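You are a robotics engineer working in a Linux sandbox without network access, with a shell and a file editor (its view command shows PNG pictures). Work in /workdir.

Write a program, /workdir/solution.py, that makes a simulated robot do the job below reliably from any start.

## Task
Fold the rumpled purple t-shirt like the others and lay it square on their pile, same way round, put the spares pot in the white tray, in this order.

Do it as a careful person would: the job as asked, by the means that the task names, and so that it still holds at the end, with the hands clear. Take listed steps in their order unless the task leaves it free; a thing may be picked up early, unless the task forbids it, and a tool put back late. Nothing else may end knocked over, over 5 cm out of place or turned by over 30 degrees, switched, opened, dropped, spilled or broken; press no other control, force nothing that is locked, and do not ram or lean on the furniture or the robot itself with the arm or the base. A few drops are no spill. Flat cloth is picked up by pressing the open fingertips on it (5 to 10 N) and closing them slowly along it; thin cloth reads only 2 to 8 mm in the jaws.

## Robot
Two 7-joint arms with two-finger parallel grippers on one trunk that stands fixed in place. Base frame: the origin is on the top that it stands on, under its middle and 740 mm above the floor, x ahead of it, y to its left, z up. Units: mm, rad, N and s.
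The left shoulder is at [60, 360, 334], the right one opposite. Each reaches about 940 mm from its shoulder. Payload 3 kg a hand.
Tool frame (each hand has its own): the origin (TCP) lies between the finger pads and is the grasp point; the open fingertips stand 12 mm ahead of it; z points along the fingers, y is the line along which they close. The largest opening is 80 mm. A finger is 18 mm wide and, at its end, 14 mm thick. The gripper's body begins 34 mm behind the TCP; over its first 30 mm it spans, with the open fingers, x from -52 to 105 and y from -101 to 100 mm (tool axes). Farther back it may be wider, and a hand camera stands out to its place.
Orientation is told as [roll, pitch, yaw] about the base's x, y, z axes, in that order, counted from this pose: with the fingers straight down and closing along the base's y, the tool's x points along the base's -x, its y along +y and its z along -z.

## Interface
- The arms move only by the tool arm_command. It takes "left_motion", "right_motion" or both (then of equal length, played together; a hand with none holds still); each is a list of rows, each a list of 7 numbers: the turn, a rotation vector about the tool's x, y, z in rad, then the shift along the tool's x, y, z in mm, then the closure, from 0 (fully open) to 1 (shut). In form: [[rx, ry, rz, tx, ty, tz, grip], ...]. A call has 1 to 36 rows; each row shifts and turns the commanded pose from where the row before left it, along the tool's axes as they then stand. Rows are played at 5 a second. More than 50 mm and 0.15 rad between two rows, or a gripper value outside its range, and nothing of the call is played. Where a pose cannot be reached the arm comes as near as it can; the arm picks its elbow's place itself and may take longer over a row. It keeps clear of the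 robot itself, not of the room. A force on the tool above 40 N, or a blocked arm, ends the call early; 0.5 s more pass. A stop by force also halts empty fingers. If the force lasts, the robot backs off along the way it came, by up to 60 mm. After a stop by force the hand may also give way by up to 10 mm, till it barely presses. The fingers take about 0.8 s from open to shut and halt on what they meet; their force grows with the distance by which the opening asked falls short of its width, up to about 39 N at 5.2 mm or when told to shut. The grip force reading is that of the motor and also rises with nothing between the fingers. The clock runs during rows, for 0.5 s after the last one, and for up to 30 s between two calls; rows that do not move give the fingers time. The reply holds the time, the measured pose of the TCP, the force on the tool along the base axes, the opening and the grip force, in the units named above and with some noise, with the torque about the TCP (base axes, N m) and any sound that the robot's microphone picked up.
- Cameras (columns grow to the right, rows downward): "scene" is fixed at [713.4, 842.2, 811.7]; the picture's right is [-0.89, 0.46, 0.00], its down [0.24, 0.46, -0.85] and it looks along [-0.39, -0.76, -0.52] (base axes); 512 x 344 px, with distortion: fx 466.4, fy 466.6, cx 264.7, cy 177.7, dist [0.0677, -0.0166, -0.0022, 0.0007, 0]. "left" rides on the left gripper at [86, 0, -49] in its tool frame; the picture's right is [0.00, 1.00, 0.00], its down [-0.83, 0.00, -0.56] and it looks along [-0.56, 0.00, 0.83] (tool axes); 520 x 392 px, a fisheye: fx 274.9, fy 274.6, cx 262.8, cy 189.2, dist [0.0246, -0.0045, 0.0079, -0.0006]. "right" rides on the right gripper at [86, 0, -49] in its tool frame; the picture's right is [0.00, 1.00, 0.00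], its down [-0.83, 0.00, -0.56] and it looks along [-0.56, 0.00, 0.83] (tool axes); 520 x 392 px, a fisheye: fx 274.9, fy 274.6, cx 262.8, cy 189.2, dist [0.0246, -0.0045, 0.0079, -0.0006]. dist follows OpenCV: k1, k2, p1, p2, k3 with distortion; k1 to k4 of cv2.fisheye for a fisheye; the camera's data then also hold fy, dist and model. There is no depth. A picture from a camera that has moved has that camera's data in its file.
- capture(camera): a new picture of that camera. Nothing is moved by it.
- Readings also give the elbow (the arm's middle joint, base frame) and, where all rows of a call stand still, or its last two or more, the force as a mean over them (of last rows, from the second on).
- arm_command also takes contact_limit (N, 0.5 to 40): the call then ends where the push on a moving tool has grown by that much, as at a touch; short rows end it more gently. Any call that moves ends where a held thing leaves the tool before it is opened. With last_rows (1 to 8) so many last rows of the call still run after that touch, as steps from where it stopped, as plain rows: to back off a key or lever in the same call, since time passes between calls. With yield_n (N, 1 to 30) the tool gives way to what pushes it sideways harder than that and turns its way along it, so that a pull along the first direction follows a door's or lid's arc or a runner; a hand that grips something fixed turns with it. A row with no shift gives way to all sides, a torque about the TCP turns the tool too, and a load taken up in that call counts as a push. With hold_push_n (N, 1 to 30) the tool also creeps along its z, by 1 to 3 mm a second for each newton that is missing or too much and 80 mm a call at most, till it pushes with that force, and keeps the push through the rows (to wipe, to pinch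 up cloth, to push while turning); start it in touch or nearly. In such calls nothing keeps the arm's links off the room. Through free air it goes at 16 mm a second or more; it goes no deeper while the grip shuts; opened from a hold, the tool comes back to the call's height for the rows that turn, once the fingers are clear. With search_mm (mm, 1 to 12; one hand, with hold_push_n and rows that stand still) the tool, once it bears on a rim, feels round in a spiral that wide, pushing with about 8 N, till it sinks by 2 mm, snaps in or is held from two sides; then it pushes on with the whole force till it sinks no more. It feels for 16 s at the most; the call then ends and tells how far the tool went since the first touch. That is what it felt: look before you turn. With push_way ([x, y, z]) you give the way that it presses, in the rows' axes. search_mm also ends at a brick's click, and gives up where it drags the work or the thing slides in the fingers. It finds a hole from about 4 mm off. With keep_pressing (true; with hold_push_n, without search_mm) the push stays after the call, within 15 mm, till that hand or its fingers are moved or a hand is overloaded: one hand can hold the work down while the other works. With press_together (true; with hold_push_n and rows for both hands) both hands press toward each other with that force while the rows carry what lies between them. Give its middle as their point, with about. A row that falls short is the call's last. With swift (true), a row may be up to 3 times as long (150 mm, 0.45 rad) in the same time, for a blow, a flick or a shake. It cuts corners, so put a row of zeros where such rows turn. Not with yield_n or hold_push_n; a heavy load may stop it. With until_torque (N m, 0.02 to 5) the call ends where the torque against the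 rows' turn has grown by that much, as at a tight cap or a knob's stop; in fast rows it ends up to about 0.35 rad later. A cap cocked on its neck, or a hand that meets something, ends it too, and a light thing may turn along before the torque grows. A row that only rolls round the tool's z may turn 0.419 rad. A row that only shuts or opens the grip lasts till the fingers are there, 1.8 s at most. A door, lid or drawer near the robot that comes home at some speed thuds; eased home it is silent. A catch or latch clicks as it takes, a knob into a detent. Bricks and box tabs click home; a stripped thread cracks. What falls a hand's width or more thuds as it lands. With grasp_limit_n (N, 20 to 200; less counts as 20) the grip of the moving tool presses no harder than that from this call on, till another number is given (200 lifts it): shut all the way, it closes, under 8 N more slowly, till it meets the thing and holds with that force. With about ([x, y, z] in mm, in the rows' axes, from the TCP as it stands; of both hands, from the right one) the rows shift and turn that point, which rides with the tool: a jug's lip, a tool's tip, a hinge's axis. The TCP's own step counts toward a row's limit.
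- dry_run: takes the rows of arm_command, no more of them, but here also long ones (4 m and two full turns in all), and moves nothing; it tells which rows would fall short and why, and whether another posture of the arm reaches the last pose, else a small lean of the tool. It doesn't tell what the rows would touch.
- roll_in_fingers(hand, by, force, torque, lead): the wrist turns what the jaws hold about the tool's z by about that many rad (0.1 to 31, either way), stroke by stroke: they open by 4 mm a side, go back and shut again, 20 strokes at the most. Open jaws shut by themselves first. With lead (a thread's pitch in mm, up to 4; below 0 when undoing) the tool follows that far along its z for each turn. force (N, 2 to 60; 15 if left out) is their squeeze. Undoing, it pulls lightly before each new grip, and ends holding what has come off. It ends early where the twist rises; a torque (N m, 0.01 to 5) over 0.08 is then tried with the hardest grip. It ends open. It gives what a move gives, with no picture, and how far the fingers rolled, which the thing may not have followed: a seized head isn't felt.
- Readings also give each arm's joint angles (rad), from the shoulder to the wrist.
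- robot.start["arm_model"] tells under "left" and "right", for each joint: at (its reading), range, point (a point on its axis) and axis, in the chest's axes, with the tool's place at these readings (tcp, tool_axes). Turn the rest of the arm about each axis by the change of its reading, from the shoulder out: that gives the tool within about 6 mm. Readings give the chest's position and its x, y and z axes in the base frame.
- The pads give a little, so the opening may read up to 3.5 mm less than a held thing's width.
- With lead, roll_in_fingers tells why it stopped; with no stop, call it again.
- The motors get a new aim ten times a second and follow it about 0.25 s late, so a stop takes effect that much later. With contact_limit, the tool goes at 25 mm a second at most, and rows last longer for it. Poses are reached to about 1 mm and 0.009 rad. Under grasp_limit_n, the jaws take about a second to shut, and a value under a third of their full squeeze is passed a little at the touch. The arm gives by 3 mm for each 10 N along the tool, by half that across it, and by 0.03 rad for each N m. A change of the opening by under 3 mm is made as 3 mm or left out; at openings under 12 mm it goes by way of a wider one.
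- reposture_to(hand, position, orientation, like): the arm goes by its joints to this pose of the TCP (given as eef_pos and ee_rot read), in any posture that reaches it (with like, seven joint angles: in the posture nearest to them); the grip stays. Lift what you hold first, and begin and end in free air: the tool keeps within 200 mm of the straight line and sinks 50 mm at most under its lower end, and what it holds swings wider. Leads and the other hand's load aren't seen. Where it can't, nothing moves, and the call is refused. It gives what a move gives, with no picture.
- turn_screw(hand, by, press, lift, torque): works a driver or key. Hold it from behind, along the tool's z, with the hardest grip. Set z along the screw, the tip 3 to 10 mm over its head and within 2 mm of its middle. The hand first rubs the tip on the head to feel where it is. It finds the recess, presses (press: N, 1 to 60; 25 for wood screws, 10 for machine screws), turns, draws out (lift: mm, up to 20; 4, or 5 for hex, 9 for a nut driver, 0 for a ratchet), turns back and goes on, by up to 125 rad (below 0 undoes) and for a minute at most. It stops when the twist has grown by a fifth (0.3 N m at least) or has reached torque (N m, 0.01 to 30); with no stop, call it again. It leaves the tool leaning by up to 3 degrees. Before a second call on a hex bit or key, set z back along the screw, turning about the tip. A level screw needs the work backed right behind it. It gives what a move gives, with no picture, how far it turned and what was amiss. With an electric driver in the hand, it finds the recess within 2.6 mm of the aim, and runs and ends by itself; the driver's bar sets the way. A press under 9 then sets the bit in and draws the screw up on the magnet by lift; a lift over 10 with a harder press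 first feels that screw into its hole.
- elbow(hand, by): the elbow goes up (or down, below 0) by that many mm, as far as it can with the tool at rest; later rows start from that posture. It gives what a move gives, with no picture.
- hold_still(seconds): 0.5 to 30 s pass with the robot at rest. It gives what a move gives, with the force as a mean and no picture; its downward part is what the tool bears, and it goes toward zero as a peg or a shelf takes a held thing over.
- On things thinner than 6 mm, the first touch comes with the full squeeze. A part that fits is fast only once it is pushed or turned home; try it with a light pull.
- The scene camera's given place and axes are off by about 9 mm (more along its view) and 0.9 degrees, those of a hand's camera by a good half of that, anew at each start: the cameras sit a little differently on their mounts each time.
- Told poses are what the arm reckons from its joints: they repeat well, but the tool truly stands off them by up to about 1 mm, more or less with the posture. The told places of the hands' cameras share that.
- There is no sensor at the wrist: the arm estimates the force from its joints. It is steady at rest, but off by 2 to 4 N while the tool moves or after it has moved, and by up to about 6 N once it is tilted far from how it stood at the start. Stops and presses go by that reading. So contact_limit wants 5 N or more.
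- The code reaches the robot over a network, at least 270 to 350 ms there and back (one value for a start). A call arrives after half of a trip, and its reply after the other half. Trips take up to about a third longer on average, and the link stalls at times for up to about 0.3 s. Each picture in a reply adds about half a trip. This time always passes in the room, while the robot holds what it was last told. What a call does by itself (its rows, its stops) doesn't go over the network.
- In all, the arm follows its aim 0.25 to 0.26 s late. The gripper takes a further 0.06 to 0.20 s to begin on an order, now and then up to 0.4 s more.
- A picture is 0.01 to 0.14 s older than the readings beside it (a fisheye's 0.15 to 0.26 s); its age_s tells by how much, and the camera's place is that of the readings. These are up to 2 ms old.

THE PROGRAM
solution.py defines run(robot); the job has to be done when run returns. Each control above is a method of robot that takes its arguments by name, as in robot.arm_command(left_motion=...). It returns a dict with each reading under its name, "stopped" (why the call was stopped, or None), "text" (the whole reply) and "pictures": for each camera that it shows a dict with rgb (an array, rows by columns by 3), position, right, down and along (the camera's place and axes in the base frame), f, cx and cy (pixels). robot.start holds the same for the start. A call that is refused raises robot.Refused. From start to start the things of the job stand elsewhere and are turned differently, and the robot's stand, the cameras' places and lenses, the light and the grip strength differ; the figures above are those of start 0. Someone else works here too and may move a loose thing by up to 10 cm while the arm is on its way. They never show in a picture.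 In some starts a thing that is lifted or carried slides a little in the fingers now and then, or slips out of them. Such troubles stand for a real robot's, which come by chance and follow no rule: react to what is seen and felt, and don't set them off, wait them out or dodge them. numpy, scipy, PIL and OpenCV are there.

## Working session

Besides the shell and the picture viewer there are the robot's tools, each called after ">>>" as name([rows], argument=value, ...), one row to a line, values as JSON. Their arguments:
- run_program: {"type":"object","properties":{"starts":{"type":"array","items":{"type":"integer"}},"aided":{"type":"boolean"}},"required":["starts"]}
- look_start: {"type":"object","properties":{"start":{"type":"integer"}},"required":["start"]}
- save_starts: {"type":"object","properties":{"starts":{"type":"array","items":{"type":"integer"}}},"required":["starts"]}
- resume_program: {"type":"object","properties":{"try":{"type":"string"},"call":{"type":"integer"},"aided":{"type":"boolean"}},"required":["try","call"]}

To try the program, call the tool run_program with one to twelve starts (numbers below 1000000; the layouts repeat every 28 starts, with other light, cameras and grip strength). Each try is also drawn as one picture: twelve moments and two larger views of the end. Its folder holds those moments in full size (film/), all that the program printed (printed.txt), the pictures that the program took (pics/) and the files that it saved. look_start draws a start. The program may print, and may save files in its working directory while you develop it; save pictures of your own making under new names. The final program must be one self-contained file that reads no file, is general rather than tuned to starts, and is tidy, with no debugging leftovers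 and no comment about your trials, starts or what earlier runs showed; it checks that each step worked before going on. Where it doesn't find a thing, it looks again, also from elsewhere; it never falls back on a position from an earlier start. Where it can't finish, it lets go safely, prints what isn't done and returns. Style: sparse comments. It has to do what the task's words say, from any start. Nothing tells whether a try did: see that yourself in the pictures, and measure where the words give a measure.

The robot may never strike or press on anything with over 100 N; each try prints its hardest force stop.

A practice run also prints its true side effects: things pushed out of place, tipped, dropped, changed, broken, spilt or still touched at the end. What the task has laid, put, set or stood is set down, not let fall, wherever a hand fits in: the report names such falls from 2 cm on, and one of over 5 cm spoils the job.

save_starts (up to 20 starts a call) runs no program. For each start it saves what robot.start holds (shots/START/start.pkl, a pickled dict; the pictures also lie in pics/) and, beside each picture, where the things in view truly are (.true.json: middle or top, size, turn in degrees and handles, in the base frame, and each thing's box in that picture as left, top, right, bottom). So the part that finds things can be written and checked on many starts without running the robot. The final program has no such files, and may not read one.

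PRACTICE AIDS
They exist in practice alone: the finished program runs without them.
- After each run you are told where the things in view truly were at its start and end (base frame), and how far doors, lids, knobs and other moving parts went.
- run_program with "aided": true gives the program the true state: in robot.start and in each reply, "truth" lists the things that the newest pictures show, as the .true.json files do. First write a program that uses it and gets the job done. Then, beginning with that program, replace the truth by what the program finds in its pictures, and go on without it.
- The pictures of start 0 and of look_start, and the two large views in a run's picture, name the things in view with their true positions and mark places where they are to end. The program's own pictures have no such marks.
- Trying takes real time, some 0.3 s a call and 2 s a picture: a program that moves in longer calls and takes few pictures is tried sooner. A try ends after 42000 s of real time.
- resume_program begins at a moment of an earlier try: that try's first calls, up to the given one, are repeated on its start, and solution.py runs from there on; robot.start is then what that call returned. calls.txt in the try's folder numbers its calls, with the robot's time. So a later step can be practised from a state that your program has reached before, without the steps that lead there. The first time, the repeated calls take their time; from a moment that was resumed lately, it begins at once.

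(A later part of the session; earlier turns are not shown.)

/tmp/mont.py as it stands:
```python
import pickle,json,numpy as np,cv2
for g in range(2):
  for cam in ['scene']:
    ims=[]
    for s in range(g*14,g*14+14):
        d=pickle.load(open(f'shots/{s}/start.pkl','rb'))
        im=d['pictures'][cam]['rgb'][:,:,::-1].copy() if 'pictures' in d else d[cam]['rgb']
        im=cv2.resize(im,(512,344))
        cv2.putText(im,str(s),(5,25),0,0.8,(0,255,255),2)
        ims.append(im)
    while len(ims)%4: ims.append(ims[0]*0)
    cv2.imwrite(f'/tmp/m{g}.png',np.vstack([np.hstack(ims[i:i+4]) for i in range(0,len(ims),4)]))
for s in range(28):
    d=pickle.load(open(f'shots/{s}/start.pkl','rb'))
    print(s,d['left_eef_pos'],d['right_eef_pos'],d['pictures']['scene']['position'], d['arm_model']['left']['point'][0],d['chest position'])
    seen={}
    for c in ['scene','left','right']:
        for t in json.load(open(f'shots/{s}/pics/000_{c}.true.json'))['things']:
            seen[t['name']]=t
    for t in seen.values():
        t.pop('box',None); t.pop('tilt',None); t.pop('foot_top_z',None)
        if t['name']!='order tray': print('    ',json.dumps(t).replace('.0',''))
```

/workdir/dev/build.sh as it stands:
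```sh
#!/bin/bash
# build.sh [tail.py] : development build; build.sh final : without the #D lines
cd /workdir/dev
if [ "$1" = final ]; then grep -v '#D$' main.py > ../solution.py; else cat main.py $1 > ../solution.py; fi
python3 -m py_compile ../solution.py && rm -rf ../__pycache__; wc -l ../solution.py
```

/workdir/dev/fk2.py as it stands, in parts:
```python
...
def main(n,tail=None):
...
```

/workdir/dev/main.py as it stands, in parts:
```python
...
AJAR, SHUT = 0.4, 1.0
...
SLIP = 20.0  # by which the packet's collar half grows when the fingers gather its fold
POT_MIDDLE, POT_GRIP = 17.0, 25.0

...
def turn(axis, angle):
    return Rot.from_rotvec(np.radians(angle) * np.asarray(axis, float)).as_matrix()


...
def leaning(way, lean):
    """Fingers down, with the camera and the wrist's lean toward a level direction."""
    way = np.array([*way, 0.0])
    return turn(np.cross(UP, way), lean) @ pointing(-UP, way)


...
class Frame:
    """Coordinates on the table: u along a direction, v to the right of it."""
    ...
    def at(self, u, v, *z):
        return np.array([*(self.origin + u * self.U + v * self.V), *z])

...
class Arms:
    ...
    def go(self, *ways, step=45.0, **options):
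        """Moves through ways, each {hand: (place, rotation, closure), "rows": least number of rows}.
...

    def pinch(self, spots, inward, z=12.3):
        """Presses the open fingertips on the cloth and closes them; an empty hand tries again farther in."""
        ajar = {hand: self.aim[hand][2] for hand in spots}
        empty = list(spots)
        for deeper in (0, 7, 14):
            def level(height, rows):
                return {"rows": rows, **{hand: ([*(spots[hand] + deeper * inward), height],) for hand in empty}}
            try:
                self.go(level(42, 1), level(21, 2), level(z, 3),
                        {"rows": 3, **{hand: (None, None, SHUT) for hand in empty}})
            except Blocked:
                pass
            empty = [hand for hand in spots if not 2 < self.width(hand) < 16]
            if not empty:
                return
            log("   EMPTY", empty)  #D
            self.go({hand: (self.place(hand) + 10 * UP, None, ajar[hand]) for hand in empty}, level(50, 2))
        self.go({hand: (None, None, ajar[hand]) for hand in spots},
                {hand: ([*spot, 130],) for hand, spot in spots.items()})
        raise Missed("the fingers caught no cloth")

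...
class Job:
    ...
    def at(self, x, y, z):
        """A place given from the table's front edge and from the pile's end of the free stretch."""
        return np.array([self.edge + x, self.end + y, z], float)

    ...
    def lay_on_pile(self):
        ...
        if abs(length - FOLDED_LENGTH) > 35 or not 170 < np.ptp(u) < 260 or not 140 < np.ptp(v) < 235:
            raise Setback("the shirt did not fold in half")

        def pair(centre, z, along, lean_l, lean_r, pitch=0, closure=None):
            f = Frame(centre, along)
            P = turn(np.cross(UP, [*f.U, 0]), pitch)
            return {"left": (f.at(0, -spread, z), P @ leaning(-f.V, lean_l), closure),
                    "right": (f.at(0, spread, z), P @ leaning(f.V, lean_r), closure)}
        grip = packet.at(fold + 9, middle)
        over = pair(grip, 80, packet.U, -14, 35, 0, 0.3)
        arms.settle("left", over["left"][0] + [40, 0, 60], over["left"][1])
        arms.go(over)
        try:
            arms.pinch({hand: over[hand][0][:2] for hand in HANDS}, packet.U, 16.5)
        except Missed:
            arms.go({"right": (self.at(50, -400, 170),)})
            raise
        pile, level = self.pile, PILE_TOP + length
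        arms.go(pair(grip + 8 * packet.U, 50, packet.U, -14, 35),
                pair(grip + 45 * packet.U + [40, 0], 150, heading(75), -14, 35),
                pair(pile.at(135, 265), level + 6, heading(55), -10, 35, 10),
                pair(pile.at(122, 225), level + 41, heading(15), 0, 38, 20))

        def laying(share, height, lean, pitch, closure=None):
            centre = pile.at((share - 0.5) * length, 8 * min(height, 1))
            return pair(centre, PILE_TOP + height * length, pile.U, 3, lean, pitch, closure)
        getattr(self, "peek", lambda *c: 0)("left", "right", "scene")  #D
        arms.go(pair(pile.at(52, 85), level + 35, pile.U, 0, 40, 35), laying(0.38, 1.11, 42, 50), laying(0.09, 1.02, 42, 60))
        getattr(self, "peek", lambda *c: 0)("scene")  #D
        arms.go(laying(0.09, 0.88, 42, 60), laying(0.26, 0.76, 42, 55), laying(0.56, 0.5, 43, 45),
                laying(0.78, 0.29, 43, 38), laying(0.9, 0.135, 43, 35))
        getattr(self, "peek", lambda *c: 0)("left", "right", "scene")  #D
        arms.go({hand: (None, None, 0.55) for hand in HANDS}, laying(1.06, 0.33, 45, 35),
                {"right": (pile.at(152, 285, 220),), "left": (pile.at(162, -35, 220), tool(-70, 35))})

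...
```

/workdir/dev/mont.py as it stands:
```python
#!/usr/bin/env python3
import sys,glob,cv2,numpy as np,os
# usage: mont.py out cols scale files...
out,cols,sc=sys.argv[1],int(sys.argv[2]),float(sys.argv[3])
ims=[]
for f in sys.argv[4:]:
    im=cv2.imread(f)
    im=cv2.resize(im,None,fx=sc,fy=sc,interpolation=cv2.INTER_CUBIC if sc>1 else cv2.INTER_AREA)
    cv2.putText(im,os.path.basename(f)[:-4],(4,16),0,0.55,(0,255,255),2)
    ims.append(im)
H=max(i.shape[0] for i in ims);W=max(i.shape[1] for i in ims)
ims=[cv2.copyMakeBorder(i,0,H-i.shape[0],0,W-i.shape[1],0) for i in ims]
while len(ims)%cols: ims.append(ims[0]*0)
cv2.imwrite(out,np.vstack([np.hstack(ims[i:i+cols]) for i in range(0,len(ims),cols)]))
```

View /tmp/m.png

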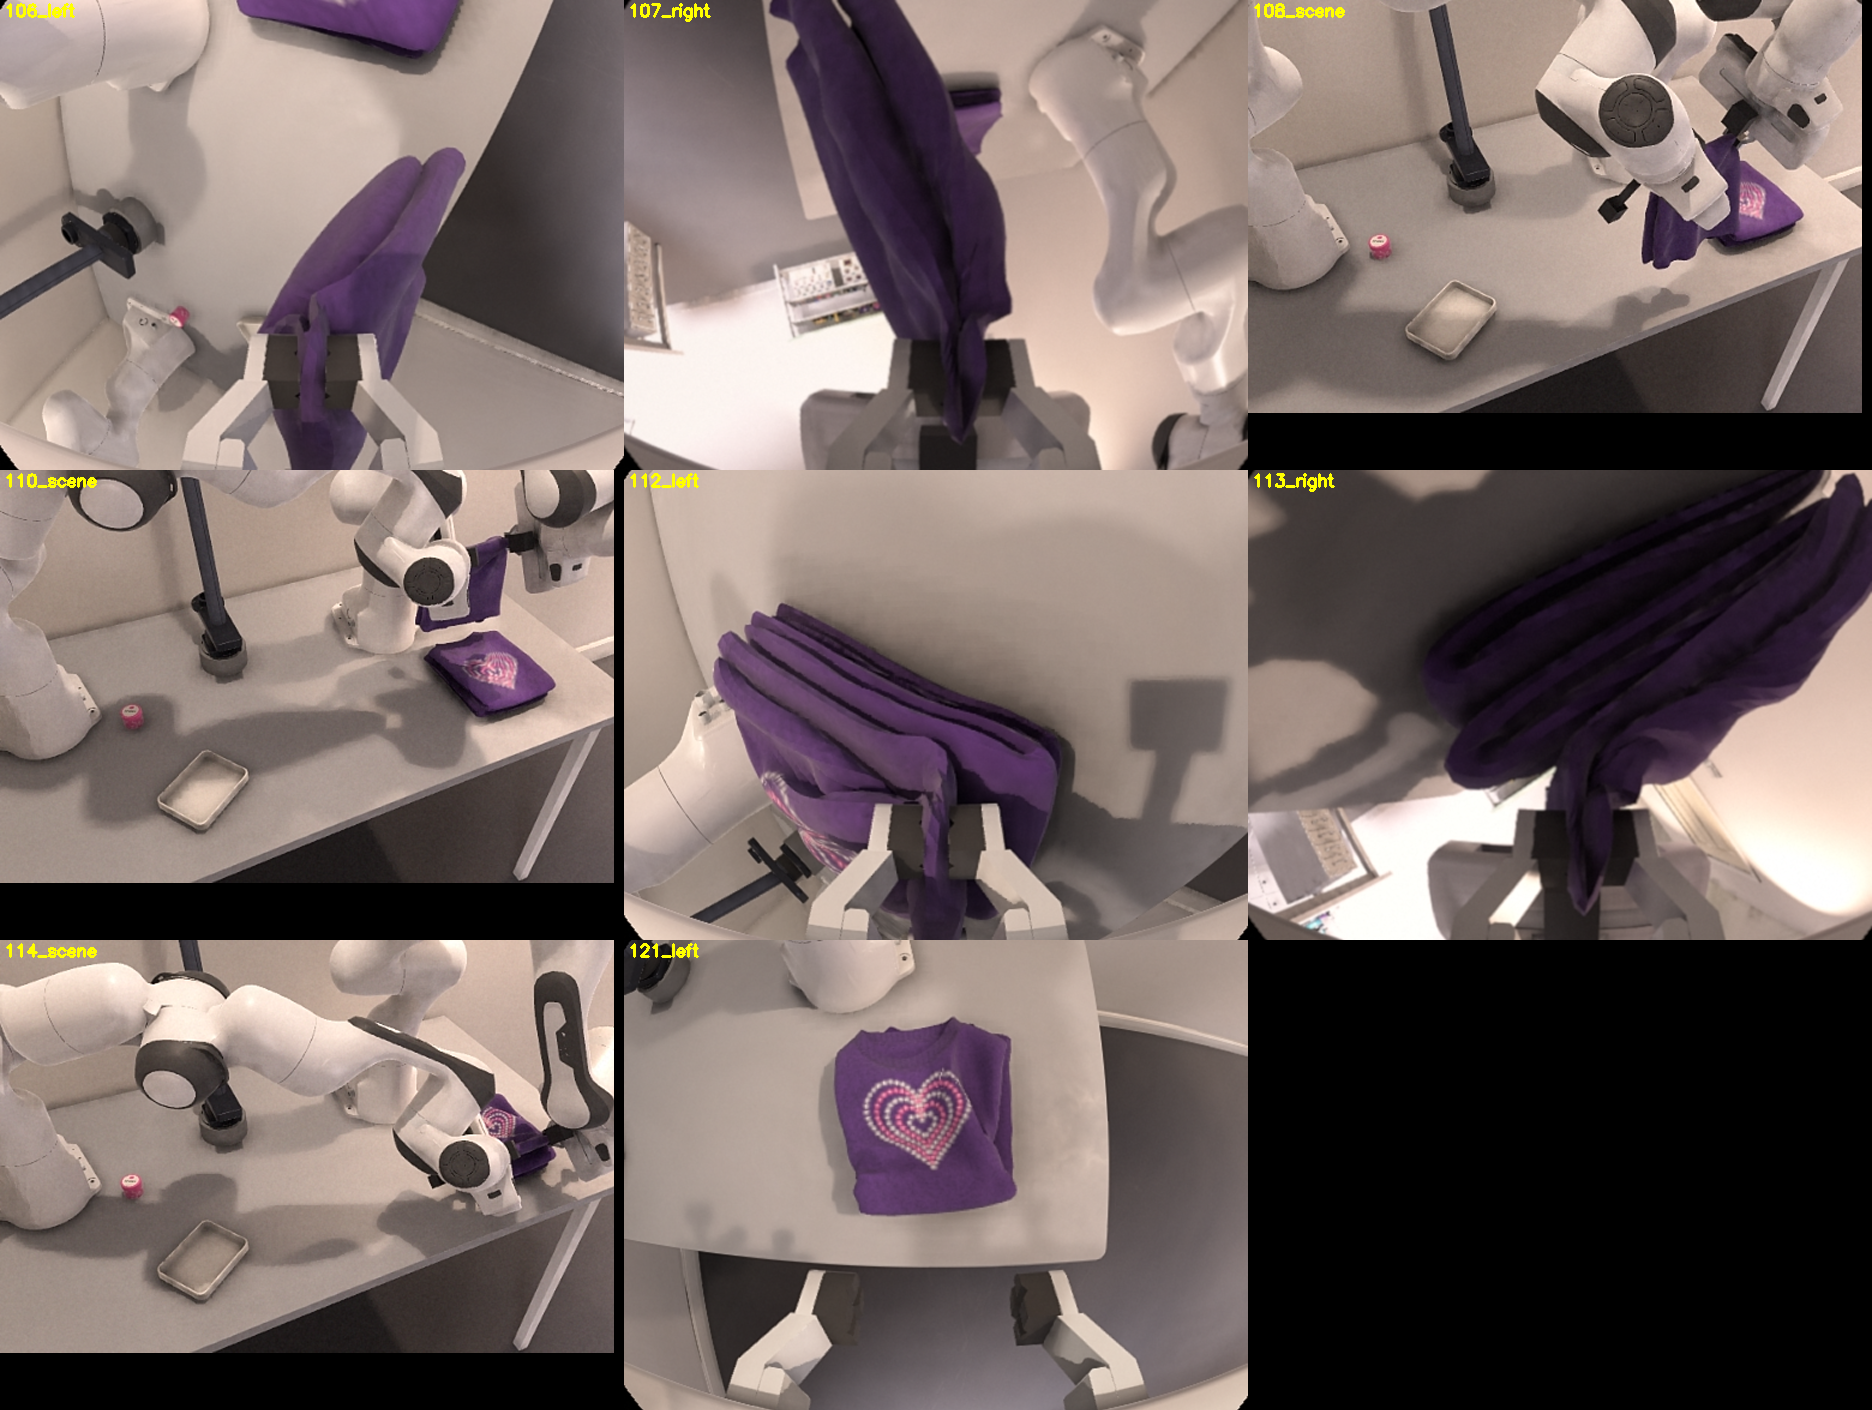

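```bash
cd /workdir/dev; python3 - <<'E'
s=open('main.py').read()
def rep(a,b):
    global s
    assert s.count(a)==1,(s.count(a),a); s=s.replace(a,b)
rep("def pinch(self, spots, inward, z=12.3):","def pinch(self, spots, inward, z=12.3, slide=0.0):")
rep("""                        {"rows": 3, **{hand: (None, None, SHUT) for hand in empty}})""",
"""                        {"rows": 6 if slide else 3,
                         **{hand: ([*(spots[hand] + (deeper + slide) * inward), z], None, SHUT) for hand in empty}})""")
rep("""        grip = packet.at(fold + 9, middle)
        over = pair(grip, 80, packet.U, -14, 35, 0, 0.3)""","""        grip = packet.at(fold + X["at"], middle)
        over = pair(grip, 80, packet.U, -14, 35, X["tilt"], X["ajar"])""")
rep("packet.U, 16.5)","packet.U, X['z'], X['slide'])")
rep("""        arms.go(pair(grip + 8 * packet.U, 50, packet.U, -14, 35),""","""        arms.go(pair(grip + (X["slide"] + 8) * packet.U, 50, packet.U, -14, 35),""")
rep("POT_MIDDLE, POT_GRIP =","X = dict(at=0, tilt=-8, ajar=0.4, z=16.5, slide=22)\nPOT_MIDDLE, POT_GRIP =")
rep("8 * min(height, 1))","0)")
rep("""        getattr(self, "peek", lambda *c: 0)("left", "right", "scene")  #D
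        arms.go(pair(pile.at(52""","""        getattr(self, "peek", lambda *c: 0)("left")  #D
        arms.go(pair(pile.at(52""")
rep("""        getattr(self, "peek", lambda *c: 0)("left", "right", "scene")  #D
""","")
rep("""        pile, level = self.pile,""","""        getattr(self, "peek", lambda *c: 0)("left", "right")  #D
        pile, level = self.pile,""")
open('main.py','w').write(s)
E
python3 - <<'E'
import types,numpy as np
M=types.ModuleType('m'); exec(open('/workdir/dev/main.py').read(),M.__dict__)
f=M.Frame((0,0),(0,1)); P=M.turn(np.cross(M.UP,[*f.U,0]),-8); Q=P@M.leaning(-f.V,0); print(Q.round(2))
E
python3 mktail.py 029_start21 'job.measure_pile = lambda near: None
log("STEP lay_on_pile"); job.lay_on_pile(); log("STEP check_pile"); job.check_pile()'; ./build.sh tail.py
```

```text
[[-1.    0.    0.  ]
 [ 0.    0.99  0.14]
 [ 0.    0.14 -0.99]]
1027 ../solution.py
```

>>> resume_program(try="029_start21", call=71, aided=true)

```text
start 21: the program ran to its end; ended at 230 s after 21 calls; force stops 0; side effects: none; picture: runs/031_start21/film.png
truly, at the start (base frame, mm): purple t-shirt middle [277.0, 157.0, 22.0], its own corners (two of the hem, then the upper outer ends) [[322.0, 189.0, 3.0], [274.0, 150.0, 2.0], [233.0, 211.0, 1.0], [343.0, 53.0, 2.0]], the middle of its top edge [239.0, 113.0, 2.0], 22% lying open; spares pot middle [104.0, -213.0, 17.0], turned 63.0 degrees; order tray top [321.0, -135.0, 4.0], turned 125.0 degrees; white tray middle [321.0, -135.0, 11.0], turned 125.0 degrees
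truly, at the end (base frame, mm): purple t-shirt middle [285.0, 476.0, 53.0], its own corners (two of the hem, then the upper outer ends) [[193.0, 402.0, 51.0], [186.0, 512.0, 43.0], [213.0, 447.0, 50.0], [248.0, 513.0, 51.0]], the middle of its top edge [176.0, 451.0, 43.0], 27% lying open; spares pot middle [104.0, -213.0, 17.0], turned 63.0 degrees; order tray top [321.0, -135.0, 4.0], turned 125.0 degrees; folded purple t-shirt middle [275.0, 485.0, 31.0], turned 91.0 degrees; folded purple t-shirt middle [265.0, 481.0, 10.0], turned 89.0 degrees; white tray middle [321.0, -135.0, 11.0], turned 125.0 degrees
```

```bash
cd /workdir; d=$(ls -d runs/* | tail -1); grep -E "PEEK|^packet|^final|n=12|Error|EMPTY|TEXT" $d/log.txt | cut -c1-260; python3 dev/mont.py /tmp/m.png 3 1 $(ls $d/pics/*.png | tail -5)
```

```text
packet [349.71, 271.05] fold -95.36 -104.78 length 213.88 sides [(-94, 89), (-93, 92), (-96, 93), (-100, 93), (-99, 96)]
  l n=12 t=199.4 [267.1, 207.7, 21.0] off [1.84, -2.49, 4.5] w 7.0 F [-2.6, -4.9, 15.6] q [0.6, 0.2, 0.0, 2.9, -0.0, 0.3, 0.5]
  r n=12 t=199.4 [408.8, 187.9, 21.0] off [1.85, 0.23, 4.5] w 7.8 F [-1.3, -4.0, 12.4] q [0.7, 0.9, 0.2, 1.6, 0.5, 1.0, -2.5]
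   PEEK [([[430.0, 362.0, 2.0], [311.0, 385.0, 18.0], [386.0, 289.0, 5.0], [292.0, 282.0, 16.0]], [365.0, 356.0, 2.0], [[455.0, 344.0, 15.0], [269.0, 386.0, 8.0], [248.0, 215.0, 8.0], [421.0, 177.0, 15.0]], 37.0)]
   PEEK [([[428.0, 191.0, 103.0], [405.0, 297.0, 95.0], [407.0, 222.0, 143.0], [394.0, 295.0, 172.0]], [395.0, 233.0, 96.0], [[457.0, 179.0, 137.0], [412.0, 346.0, 108.0], [357.0, 312.0, 235.0], [423.0, 160.0, 137.0]], 313.0)]
   PEEK [([[169.0, 404.0, 71.0], [175.0, 517.0, 61.0], [171.0, 450.0, 107.0], [174.0, 510.0, 136.0]], [146.0, 458.0, 71.0], [[203.0, 391.0, 89.0], [186.0, 564.0, 72.0], [140.0, 567.0, 99.0], [158.0, 373.0, 101.0]], 272.0)]
final [279.82, 478.98] [0.99, 0.12] 219.91 210.36 from [279.33, 484.39]
```

View /tmp/m.png

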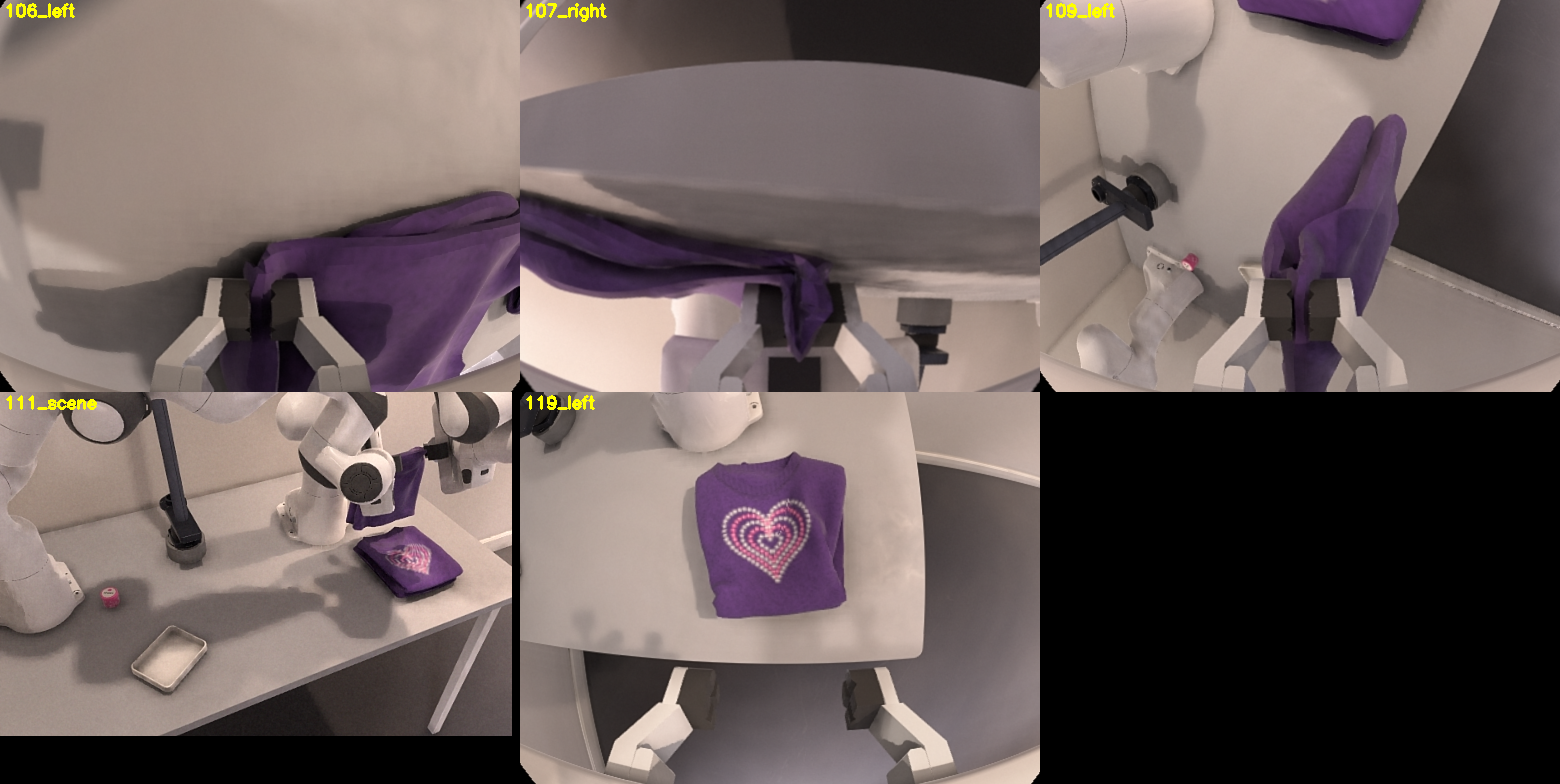

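```bash
cd /workdir/dev; python3 mktail.py 029_start21 'packet = Frame([349.7, 271.05], job.axis); fold, middle = -95.4, -2.0
def pair(centre, z, along, lean_l, lean_r, pitch=0, closure=None, spread=72, dz=0):
    f = Frame(centre, along); P = turn(np.cross(UP, [*f.U, 0]), pitch)
    return {"left": (f.at(0, -spread, z + dz / 2), P @ leaning(-f.V, lean_l), closure), "right": (f.at(0, spread, z - dz / 2), P @ leaning(f.V, lean_r), closure)}
grip = packet.at(fold, middle); over = pair(grip, 80, packet.U, -14, 35, -8, 0.4)
arms.settle("left", over["left"][0] + [40, 0, 60], over["left"][1]); arms.go(over)
arms.pinch({h: over[h][0][:2] for h in HANDS}, packet.U, 17.5, 22)
def meas(tag):
    r = robot.capture(camera="right"); t = [t for t in r["truth"] if t["name"] == "purple t-shirt"][0]
    a, b = arms.place("left"), arms.place("right"); d = unit((a - b) * [1, 1, 0]); m = (a + b) / 2
    log("MEAS", tag, "neck", float((t["neck"] - m) @ d), float(m[2] - t["neck"][2]), "hem", [round(float((c - m) @ d)) for c in t["own_corners"][:2]], [round(m[2] - c[2]) for c in t["own_corners"][:2]], "w", arms.width("left"), arms.width("right"))
arms.go(pair(grip + 30 * packet.U, 50, packet.U, -14, 35), pair(grip + 80 * packet.U + [40, 0], 170, packet.U, -14, 35), pair(grip + 90 * packet.U + [70, 0], 280, packet.U, -14, 35), {"rows": 4}); meas("plain")
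c = [400, 260]
for tag, a in (("turned", (-14, 35, 0, None, 72, 0)), ("left0", (0, 35, 0, None, 72, 0)), ("right45", (0, 45, 0, None, 72, 0)), ("back", (-14, 35, 0, None, 72, 0)), ("pitch50", (-14, 35, 50, None, 72, 0)), ("wide", (-14, 35, 20, None, 76, 0)), ("narrow", (-14, 35, 20, None, 67, 0)), ("dz+15", (-14, 35, 20, None, 72, 15)), ("dz-15", (-14, 35, 20, None, 72, -15))):
    arms.go(pair(c, 300, heading(15), *a), {"rows": 5}); meas(tag)'; ./build.sh tail.py
```

```text
1040 ../solution.py
```

>>> resume_program(try="029_start21", call=71, aided=true)

```text
start 21: the program ran to its end; ended at 198 s after 4 calls; force stops 0; side effects: order tee is still touched; picture: runs/032_start21/film.png
truly, at the start (base frame, mm): purple t-shirt middle [277.0, 157.0, 22.0], its own corners (two of the hem, then the upper outer ends) [[322.0, 189.0, 3.0], [274.0, 150.0, 2.0], [233.0, 211.0, 1.0], [343.0, 53.0, 2.0]], the middle of its top edge [239.0, 113.0, 2.0], 22% lying open; spares pot middle [104.0, -213.0, 17.0], turned 63.0 degrees; order tray top [321.0, -135.0, 4.0], turned 125.0 degrees; white tray middle [321.0, -135.0, 11.0], turned 125.0 degrees
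truly, at the end (base frame, mm): purple t-shirt middle [409.0, 270.0, 152.0], its own corners (two of the hem, then the upper outer ends) [[476.0, 280.0, 52.0], [356.0, 300.0, 41.0], [438.0, 257.0, 89.0], [361.0, 274.0, 127.0]], the middle of its top edge [429.0, 260.0, 37.0], 9% lying open; spares pot middle [104.0, -213.0, 17.0], turned 63.0 degrees; order tray top [321.0, -135.0, 4.0], turned 125.0 degrees; folded purple t-shirt middle [275.0, 485.0, 31.0], turned 91.0 degrees; folded purple t-shirt middle [265.0, 481.0, 10.0], turned 89.0 degrees
```

```bash
cd /workdir; d=$(ls -d runs/* | tail -1); grep -E "MEAS|n=12|Error|EMPTY|TEXT" $d/log.txt | cut -c1-260
```

```text
  l n=12 t=195.0 [266.9, 207.0, 21.5] off [1.8, -3.17, 4.0] w 6.7 F [-2.0, -4.9, 14.8] q [0.6, 0.2, 0.0, 2.9, -0.1, 0.3, 0.5]
  r n=12 t=195.0 [408.7, 186.8, 21.1] off [1.39, -0.77, 3.6] w 8.5 F [-0.8, -2.5, 8.0] q [0.7, 0.9, 0.2, 1.6, 0.5, 1.0, -2.5]
   TEXT out of reach ['right hand out of reach, approached as far as the arm can: row 8 (row 8: the arm is stretched; short by 5.0 mm and 0.0 rad)']
```

```bash
cd /workdir; ls; ls dev; wc -l dev/main.py; sed -n 1,420p dev/main.py
```

```text
dev
pics
runs
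shots
solution.py
start0
build.sh
cal.py
cal2.py
cam.py
e1.py
e10.py
e11.py
e12.py
e13.py
e14.py
e2.py
e3.py
e4.py
e5.py
e6.py
e7.py
e8.py
e9.py
fake.py
fin.py
fk.py
fk2.py
fk3.py
fk4.py
hangview.py
idn.py
kin.py
last.sh
lib0.py
main.py
main_025.py
mktail.py
mont.py
show.sh
t1.py
t2.py
t3.py
t4.py
t5.py
t6.py
tail.py
tail_dry.py
tail_pot.py
tail_walk.py
vis.py
vz.py
1006 dev/main.py
"""Folds the rumpled t-shirt, lays it on the pile, then puts the spares pot in the white tray.

The shirt is hung from a sleeve, spread face down by one side, folded in three lengthwise and in
half across, and turned over on to the pile. Lengths are in mm, angles in degrees.
"""
from contextlib import suppress

import cv2
import numpy as np
from numpy.linalg import norm
from scipy.ndimage import gaussian_filter1d
from scipy.optimize import least_squares
from scipy.spatial.transform import Rotation as Rot

HANDS = ("left", "right")
SHOULDER = {"left": np.array([60.0, 360.0, 334.0]), "right": np.array([60.0, -360.0, 334.0])}
FINGERS_DOWN = np.diag([-1.0, 1.0, -1.0])
CAMERA_PLACE, CAMERA_TILT = np.array([86.0, 0.0, -49.0]), 34.0
HAND_SPHERES = np.array([[0, -75, -60, 27], [0, -35, -60, 27], [0, 35, -60, 27], [0, 75, -60, 27],
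                         [0, -45, -8, 14], [0, 45, -8, 14], [-36, 0, -55, 18], [88, 0, -50, 20],
                         [0, 0, -130, 46], [0, 0, -210, 52]], float)
GRID_X, GRID_Y = np.arange(-60.0, 640.0), np.arange(-860.0, 740.0)
UP = np.array([0.0, 0.0, 1.0])
AJAR, SHUT = 0.4, 1.0

SHIRT_LENGTH, SHIRT_HALF_WIDTH = 411.0, 140.0
SLEEVE_TIP = (-80.0, 240.0)  # from the neck, along and across the shirt
FOLDED_LENGTH, FOLDED_WIDTH, PILE_TOP = 227.0, 187.0, 41.0
SLIP = 20.0  # by which the packet's collar half grows when the fingers gather its fold
X = dict(at=0, tilt=-8, ajar=0.4, z=16.5, slide=22)
POT_MIDDLE, POT_GRIP = 17.0, 25.0


def log(*a):  #D
    with open("log.txt", "a") as f:  #D
        print(*[np.round(x, 2).tolist() if isinstance(x, (np.ndarray, float)) else x for x in a], file=f)  #D
#D
#D
class Setback(Exception):
    """A step did not work."""


class Blocked(Setback):
    """A move fell short."""


class Missed(Setback):
    """A grasp came up empty and disturbed nothing, so the step can be repeated."""


# ---------------------------------------------------------------- geometry

def unit(v):
    return np.asarray(v, float) / norm(v)


def heading(angle):
    return np.array([np.cos(np.radians(angle)), np.sin(np.radians(angle))])


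def bearing(v):
    return np.degrees(np.arctan2(v[1], v[0]))


def farthest(points, direction):
    return points[np.argmax(points @ direction)]


def turn(axis, angle):
    return Rot.from_rotvec(np.radians(angle) * np.asarray(axis, float)).as_matrix()


def tool(yaw=0.0, pitch=0.0, roll=0.0):
    """Turned about the vertical, then with the wrist leant to +x (pitch) and to -y (roll)."""
    return Rot.from_euler("zyx", [yaw, pitch, roll], degrees=True).as_matrix() @ FINGERS_DOWN


def pointing(fingers, camera_side=UP, spin=0.0):
    z = unit(fingers)
    x = unit(camera_side - z * (z @ camera_side))
    return np.stack([x, np.cross(z, x), z], 1) @ turn(UP, spin)


def leaning(way, lean):
    """Fingers down, with the camera and the wrist's lean toward a level direction."""
    way = np.array([*way, 0.0])
    return turn(np.cross(UP, way), lean) @ pointing(-UP, way)


def overhead(camera, tilt=0.0):
    Q = tool(0, CAMERA_TILT + tilt)
    return np.asarray(camera, float) - Q @ CAMERA_PLACE, Q, AJAR


def wrist_room(hand, p, Q):
    """How much farther the wrist is from the shoulder than in the fully bent arm."""
    joint = p - 210 * Q[:, 2] - SHOULDER[hand]
    to_elbow = 320 * UP + 0.3 * joint * [1, 1, 0] - joint
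    return norm(joint + 88 * unit(to_elbow - Q[:, 2] * (to_elbow @ Q[:, 2]))) - 212


def within_reach(hand, p, yaw, pitch, room=15):
    """The pose, moved and leant as far as needed for the arm to be neither too bent nor too straight."""
    aside = p[1] - SHOULDER[hand][1]
    p = np.array([max(p[0], SHOULDER[hand][0] + np.sqrt(max(0.0, 188 ** 2 - aside ** 2))), p[1], p[2]])
    while wrist_room(hand, p, tool(yaw, pitch)) < room and pitch < 45:
        pitch += 1
    while wrist_room(hand, p, tool(yaw, pitch)) > 470 and pitch > 0:
        pitch -= 1
    p[2] = max(p[2], pitch - 2)
    return p, tool(yaw, pitch)


def approaches(p, leans=(38, 44)):
    """The right hand's leaning postures at p, those clearest of the post and of its own base first."""
    def merit(azimuth, lean):
        Q = turn(UP, azimuth) @ tool(0, lean)
        centres, radii = p + HAND_SPHERES[:, :3] @ Q.T, HAND_SPHERES[:, 3]
        post = norm(centres[:, :2], axis=1) - radii - np.where(centres[:, 2] < 130, 62, 22)
        base = norm((centres - SHOULDER["right"])[:, :2], axis=1) - radii - np.where(centres[:, 2] < 45, 90, 70)
        return min(post.min(), base.min(), wrist_room("right", p, Q), 50) - 0.1 * abs(azimuth) - 3 * lean, Q
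    rated = [merit(azimuth, lean) for azimuth in range(-90, 91, 10) for lean in leans]
    return [Q for _, Q in sorted(rated, key=lambda pair: -pair[0])]


def joints_for(model, p, Q, guess):
    """Joint angles near a guess, above all in the third joint, for a pose in the chest's frame."""
    def error(q):
        place, rotation = np.array(model["tcp"], float), np.array(model["tool_axes"], float).T
        for point, axis, angle in reversed(list(zip(model["point"], model["axis"], q - model["at"]))):
            R = Rot.from_rotvec(angle * unit(axis)).as_matrix()
            place, rotation = point + R @ (place - point), R @ rotation
        return np.r_[place - p, 300 * Rot.from_matrix(rotation @ Q.T).as_rotvec(), (q - guess) * [3, 1, 9, 1, 1, 1, 1]]
    low, high = (np.array(model["range"]) + [0.05, -0.05]).T
    return least_squares(error, np.clip(guess, low + 0.01, high - 0.01), bounds=(low, high), max_nfev=30).x


def rows_between(poses):
    return [[float(x) for x in (*Rot.from_matrix(R.T @ Q).as_rotvec(), *(R.T @ (q - p)), closure)]
            for (p, R, _), (q, Q, closure) in zip(poses, poses[1:])]


class Frame:
    """Coordinates on the table: u along a direction, v to the right of it."""

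    def __init__(self, origin, along):
        self.origin, self.U = np.asarray(origin, float), unit(along)
        self.V = np.array([self.U[1], -self.U[0]])

    def at(self, u, v, *z):
        return np.array([*(self.origin + u * self.U + v * self.V), *z])

    def of(self, points):
        return (points - self.origin) @ self.U, (points - self.origin) @ self.V


# ---------------------------------------------------------------- cameras

def project(pic, points):
    d = np.asarray(points, float) - pic["position"]
    x, y, z = d @ pic["right"], d @ pic["down"], d @ pic["along"]
    r = np.hypot(x, y) + 1e-9
    t = np.arctan2(r, z)
    scale = t * np.polyval([*pic["dist"][::-1], 1], t * t) / r
    return np.stack([x * scale * pic["f"] + pic["cx"], y * scale * pic["fy"] + pic["cy"]], -1)


def rays(pic, pixels):
    a, b = (pixels[..., 0] - pic["cx"]) / pic["f"], (pixels[..., 1] - pic["cy"]) / pic["fy"]
    t = r = np.hypot(a, b) + 1e-9
    for _ in range(8):
        t = r / np.polyval([*pic["dist"][::-1], 1], t * t)
    local = np.stack([a / r * np.sin(t), b / r * np.sin(t), np.cos(t)], -1)
    return local @ np.array([pic["right"], pic["down"], pic["along"]])


def on_plane(pic, pixels, level, axis=2):
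    d = rays(pic, pixels)
    return pic["position"] + d * ((level - pic["position"][axis]) / d[..., axis])[..., None]


def remounted(pic, mount):
    """The picture with its camera shifted and turned on its mount."""
    axes = np.array([pic["right"], pic["down"], pic["along"]], float)
    right, down, along = Rot.from_rotvec(mount[3:6]).as_matrix() @ axes
    return {**pic, "position": pic["position"] + mount[:3] @ axes, "right": right, "down": down, "along": along}


def from_above(pic, image, z):
    """An image laid on to the table grid at height z."""
    X, Y = np.meshgrid(GRID_X, GRID_Y, indexing="ij")
    pixels = project(pic, np.stack([X, Y, np.full_like(X, z)], -1)).astype(np.float32)
    return cv2.remap(np.asarray(image, np.float32), pixels[..., 0], pixels[..., 1], cv2.INTER_LINEAR)


def tints(pic):
    """Blue and red against green (log ratios), with the light's colour taken out."""
    image = cv2.GaussianBlur(np.asarray(pic["rgb"], np.float32), (0, 0), 0.7) + 4
    r, g, b = np.moveaxis(np.log(image), 2, 0)
    blue, red = b - g, r - g
    pale = (image.mean(2) > 80) & (image.max(2) < 250) & (np.abs(blue) < 0.25) & (np.abs(red) < 0.3)
    if pale.sum() > 500:
        return blue - np.median(blue[pale]), red - np.median(red[pale])
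    return blue, red


def purple(pic):
    """Above zero where there is purple cloth."""
    blue, red = tints(pic)
    return np.minimum(blue, 1.8 * red) - 0.24


def pink(blue, red):
    return (red > 0.25) & (red > blue + 0.12) & (blue > 0.03)


def brightness(pic):
    return np.log(np.asarray(pic["rgb"], np.float32).mean(2) + 8)


def past_gripper(pic):
    """Where the picture shows the room rather than the hand's own fingers."""
    clear = np.ones(pic["rgb"].shape[:2])
    clear[275:, :205] = clear[275:, 315:] = clear[345:] = 0
    return clear


def contours(mask):
    found = cv2.findContours(mask.astype(np.uint8), cv2.RETR_EXTERNAL, cv2.CHAIN_APPROX_NONE)[0]
    return sorted(found, key=cv2.contourArea, reverse=True)


def on_table(contour):
    return contour[:, 0, ::-1] + np.array([GRID_X[0], GRID_Y[0]])


# ---------------------------------------------------------------- finding things

def find_shirt(pic, y_limit, z=4.0):
    """The loose shirt's outline, counter-clockwise."""
    found = contours((from_above(pic, purple(pic), z) > 0) & (GRID_Y < y_limit))
    if found and cv2.contourArea(found[0]) > 8000:
        return on_table(found[0])


def find_cuff(outline):
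    """A short straight edge between two square corners: each corner with its inward direction."""
    if outline is None:
        return None
    ring = gaussian_filter1d(np.tile(outline, (3, 1)), 2, axis=0)
    walked = np.r_[0, np.cumsum(norm(np.diff(ring, axis=0), axis=1))]
    ring = np.stack([np.interp(np.arange(walked[-1]), walked, ring[:, k]) for k in (0, 1)], 1)
    best, cuff = 2.7, None
    for i in range(len(ring) // 3, 2 * len(ring) // 3):
        for j in range(i + 78, i + 100, 3):
            edge = Frame(ring[i + 7], ring[j - 7] - ring[i + 7])
            ends, sides = ring[[i - 3, j + 3]], [unit(ring[i - 17] - ring[i - 3]), unit(ring[j + 17] - ring[j + 3])]
            cost = np.abs(edge.of(ring[i + 7:j - 7])[1]).mean() + 3 * sum(norm(s + edge.V) for s in sides)
            if cost < best:
                best = cost
                cuff = [(p + s * edge.of(p)[1], unit(s + k * edge.U)) for p, s, k in zip(ends, sides, (1, -1))]
    log("   cuff", best)  #D
    return cuff


def find_print(pic, z):
    """The points of the heart that is printed on a shirt's front."""
    blue, red = tints(pic)
    cloth = from_above(pic, (np.minimum(blue, 1.8 * red) > 0.3) & (blue > red + 0.12), z) > 0.5
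    rest = cv2.morphologyEx((~cloth).astype(np.uint8), cv2.MORPH_CLOSE, np.ones((11, 11)))
    _, labels, stats, _ = cv2.connectedComponentsWithStats(rest)
    for label, (_, _, width, height, area) in enumerate(stats):
        if label and 5000 < area < 11000 and max(width, height) < 140:
            return np.argwhere(labels == label) + [GRID_X[0], GRID_Y[0]]


def find_heart(pic):
    heart = find_print(pic, PILE_TOP)
    return None if heart is None else heart.mean(0)


def find_pile(pic, top=PILE_TOP):
    """The pile's frame (u runs from the collars to the folded edges), its length and its width."""
    heart = find_print(pic, top)
    if heart is None:
        return None
    for contour in contours(from_above(pic, purple(pic), top - 8) > 0):
        outline = on_table(contour).astype(np.float32)
        if cv2.pointPolygonTest(outline, tuple(heart.mean(0)), False) > 0:
            a, b, c, _ = cv2.boxPoints(cv2.minAreaRect(outline))
            across, along = sorted((b - a, c - b), key=norm)
            if 190 < norm(along) < 270 and 150 < norm(across) < 230:
                to_tip = np.mean(((heart - heart.mean(0)) @ along) ** 3)
                log("   skew", float(to_tip / np.std(heart @ along) ** 3))  #D
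                return Frame((a + c) / 2, along * np.sign(to_tip)), norm(along), norm(across)


def find_edge(pic):
    """Points on the table's front edge, where the top gives way to the dark floor."""
    clear = cv2.erode(from_above(pic, past_gripper(pic), 0), np.ones((21, 21))) > 0.99
    level = cv2.GaussianBlur(from_above(pic, brightness(pic), 0), (0, 0), 1.5)
    drop = (level[:-6] - level[6:]) * (clear[:-6] & clear[6:]) * (GRID_X[3:-3, None] > 380)
    columns = np.flatnonzero((np.abs(GRID_Y - pic["position"][1]) < 350) & (GRID_Y % 10 == 0))
    rows = drop[:, columns].argmax(0)
    points = np.stack([GRID_X[rows + 3], GRID_Y[columns], 0 * rows], 1)[drop[rows, columns] > 0.35]
    if len(points) >= 10:
        points = points[np.abs(points[:, 0] - np.median(points[:, 0])) < 10]
    if len(points) >= 10:
        return points


def find_pot(pic):
    blue, red = tints(pic)
    on_shirt = cv2.blur(((purple(pic) > 0) & (blue > red)).astype(np.float32), (31, 31)) > 0.08
    patches = (pink(blue, red) & ~on_shirt).astype(np.uint8)
    for contour in contours(cv2.morphologyEx(patches, cv2.MORPH_CLOSE, np.ones((5, 5)))):
        m = cv2.moments(cv2.convexHull(contour))
        if m["m00"] > 20:
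            place = on_plane(pic, np.array([m["m10"], m["m01"]]) / m["m00"], POT_MIDDLE)
            sight = place - pic["position"]
            if 28 < np.sqrt(m["m00"]) * norm(sight) / pic["f"] < 52 and sight @ pic["along"] > 0:
                return place[:2]


def find_tray(pic, near=None):
    """The tray's frame: four straight rims of the right size round a plain, pale floor.

    Near a known frame, two rims will do.
    """
    blue, red = tints(pic)
    pale = (np.abs(blue) < 0.2) & (np.abs(red) < 0.2)
    pale = cv2.erode(from_above(pic, pale * past_gripper(pic), 20), np.ones((9, 9))) > 0.9
    by_pot = cv2.dilate(from_above(pic, pink(blue, red), 20), np.ones((25, 25))) > 0.5
    level = cv2.GaussianBlur(from_above(pic, brightness(pic), 20), (0, 0), 1.3)
    slope = np.stack(np.gradient(level), -1) * pale[..., None]
    X, Y = np.meshgrid(GRID_X[::2], GRID_Y[::2], indexing="ij")

    def halved(image):
        return np.pad(cv2.resize(image.astype(np.float32), X.shape[::-1], interpolation=cv2.INTER_AREA), 45)

    def mean_at(image, offsets):
        corners = np.round(np.array(offsets) / 2).astype(int) + 45
        return sum(image[i:i + X.shape[0], j:j + X.shape[1]] for i, j in corners) / len(offsets)

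    busy = halved((np.minimum(norm(slope, axis=2) / 0.02, 1) + ~pale) * ~by_pot)
    best, tray = 0.38 if near else 0.55, None
    for angle in [bearing(near.U)] if near else range(0, 180, 4):
        f, steps = Frame((0, 0), heading(angle)), np.linspace(-1, 1, 7)
        rim = halved(np.clip((np.abs(slope @ f.U) - np.abs(slope @ f.V)) / 0.015, -1, 1))
        rim = cv2.GaussianBlur(rim, (0, 0), 1)
        sides = [mean_at(rim, [f.at(u, 34 * t) for t in steps]) for u in (-62, 62)]
        sides += [-mean_at(rim, [f.at(48 * t, v) for t in steps]) for v in (-47, 47)]
        if near:
            sides = [np.maximum(*sides[:2]), np.maximum(*sides[2:])]
        floor = mean_at(busy, [f.at(u, v) for u in (-32, 0, 32) for v in (-18, 0, 18)])
        score = (np.mean(sides, 0) + np.min(sides, 0) - floor) / 2
        if near:
            score *= np.hypot(X - near.origin[0], Y - near.origin[1]) < 12
        if score.max() > best:
            best, tray = score.max(), Frame((X.flat[score.argmax()], Y.flat[score.argmax()]), f.U)
    log("   tray", float(best), tray and tray.origin)  #D
    return tray


def largest_cloth(pic):
    found = contours(purple(pic) > 0)
    if not found or cv2.contourArea(found[0]) < 1500:
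        raise Setback("no cloth hangs where it should")
    return found[0]


def lowest_ray(pic):
    """The line of sight to the lowest point of the shirt that hangs before a level camera.

    The hem's opening is too dark to show a colour, so dark patches count unless they reach down to the table.
    """
    grey = cv2.blur(np.asarray(pic["rgb"], np.float32).mean(2), (3, 3))
    cloth = cv2.drawContours(np.zeros(grey.shape, np.uint8), [largest_cloth(pic)], 0, 1, -1)
    for patch in contours((grey < np.median(grey[cloth > 0]) + 40) & (cloth == 0))[:40]:
        if rays(pic, patch[:, 0].astype(float))[:, 2].min() > -0.12:
            cv2.drawContours(cloth, [patch], 0, 1, -1)
    lines = rays(pic, contours(cv2.morphologyEx(cloth, cv2.MORPH_OPEN, np.ones((3, 3))))[0][:, 0].astype(float))
    return pic["position"], unit(lines[lines[:, 2] < lines[:, 2].min() + 0.006].mean(0))


def find_tip(pic, near):
    """The lowest point of the sleeve that hangs over the table's edge."""
    outline = on_plane(pic, largest_cloth(pic)[:, 0].astype(float), near[0], 0)
    outline = outline[norm(outline - near, axis=1) < 90]
    if not len(outline):
        raise Setback("the sleeve does not hang over the table's edge")
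    return farthest(outline, -UP)


def crossing(lines):
    """The point nearest to some lines, and its greatest distance from them."""
    across = [np.eye(3) - np.outer(d, d) for _, d in lines]
    point = np.linalg.solve(sum(across), sum(A @ o for A, (o, _) in zip(across, lines)))
    return point, max(norm(A @ (point - o)) for A, (o, _) in zip(across, lines))


def calibrate(pics):
    """The camera's true seat on its mount: that under which its pictures agree about the landmarks."""
    def pixel(pic, place, z):
        return None if place is None else project(pic, [*place, z])

    def miss(pic, seen, point):
        d, w = rays(pic, seen), point - pic["position"]
        return (w - d * (d @ w)) / (1 + norm(w) / 400)

    def residuals(x, with_pot):
        r = [x[:3] / 4, x[3:6] / 0.007, [(x[10] - PILE_TOP) / 4]]
        for pic, (pot, heart, edge) in zip(pics, marks):
            pic = remounted(pic, x)
            if pot is not None and with_pot:
                r.append(miss(pic, pot, np.array([*x[6:8], POT_MIDDLE])))
            if heart is not None:
                r.append(miss(pic, heart, x[8:11]))
            if edge is not None:
                r.append((on_plane(pic, edge, 0)[:, 0] - x[11]) / np.sqrt(len(edge) / 2))
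```

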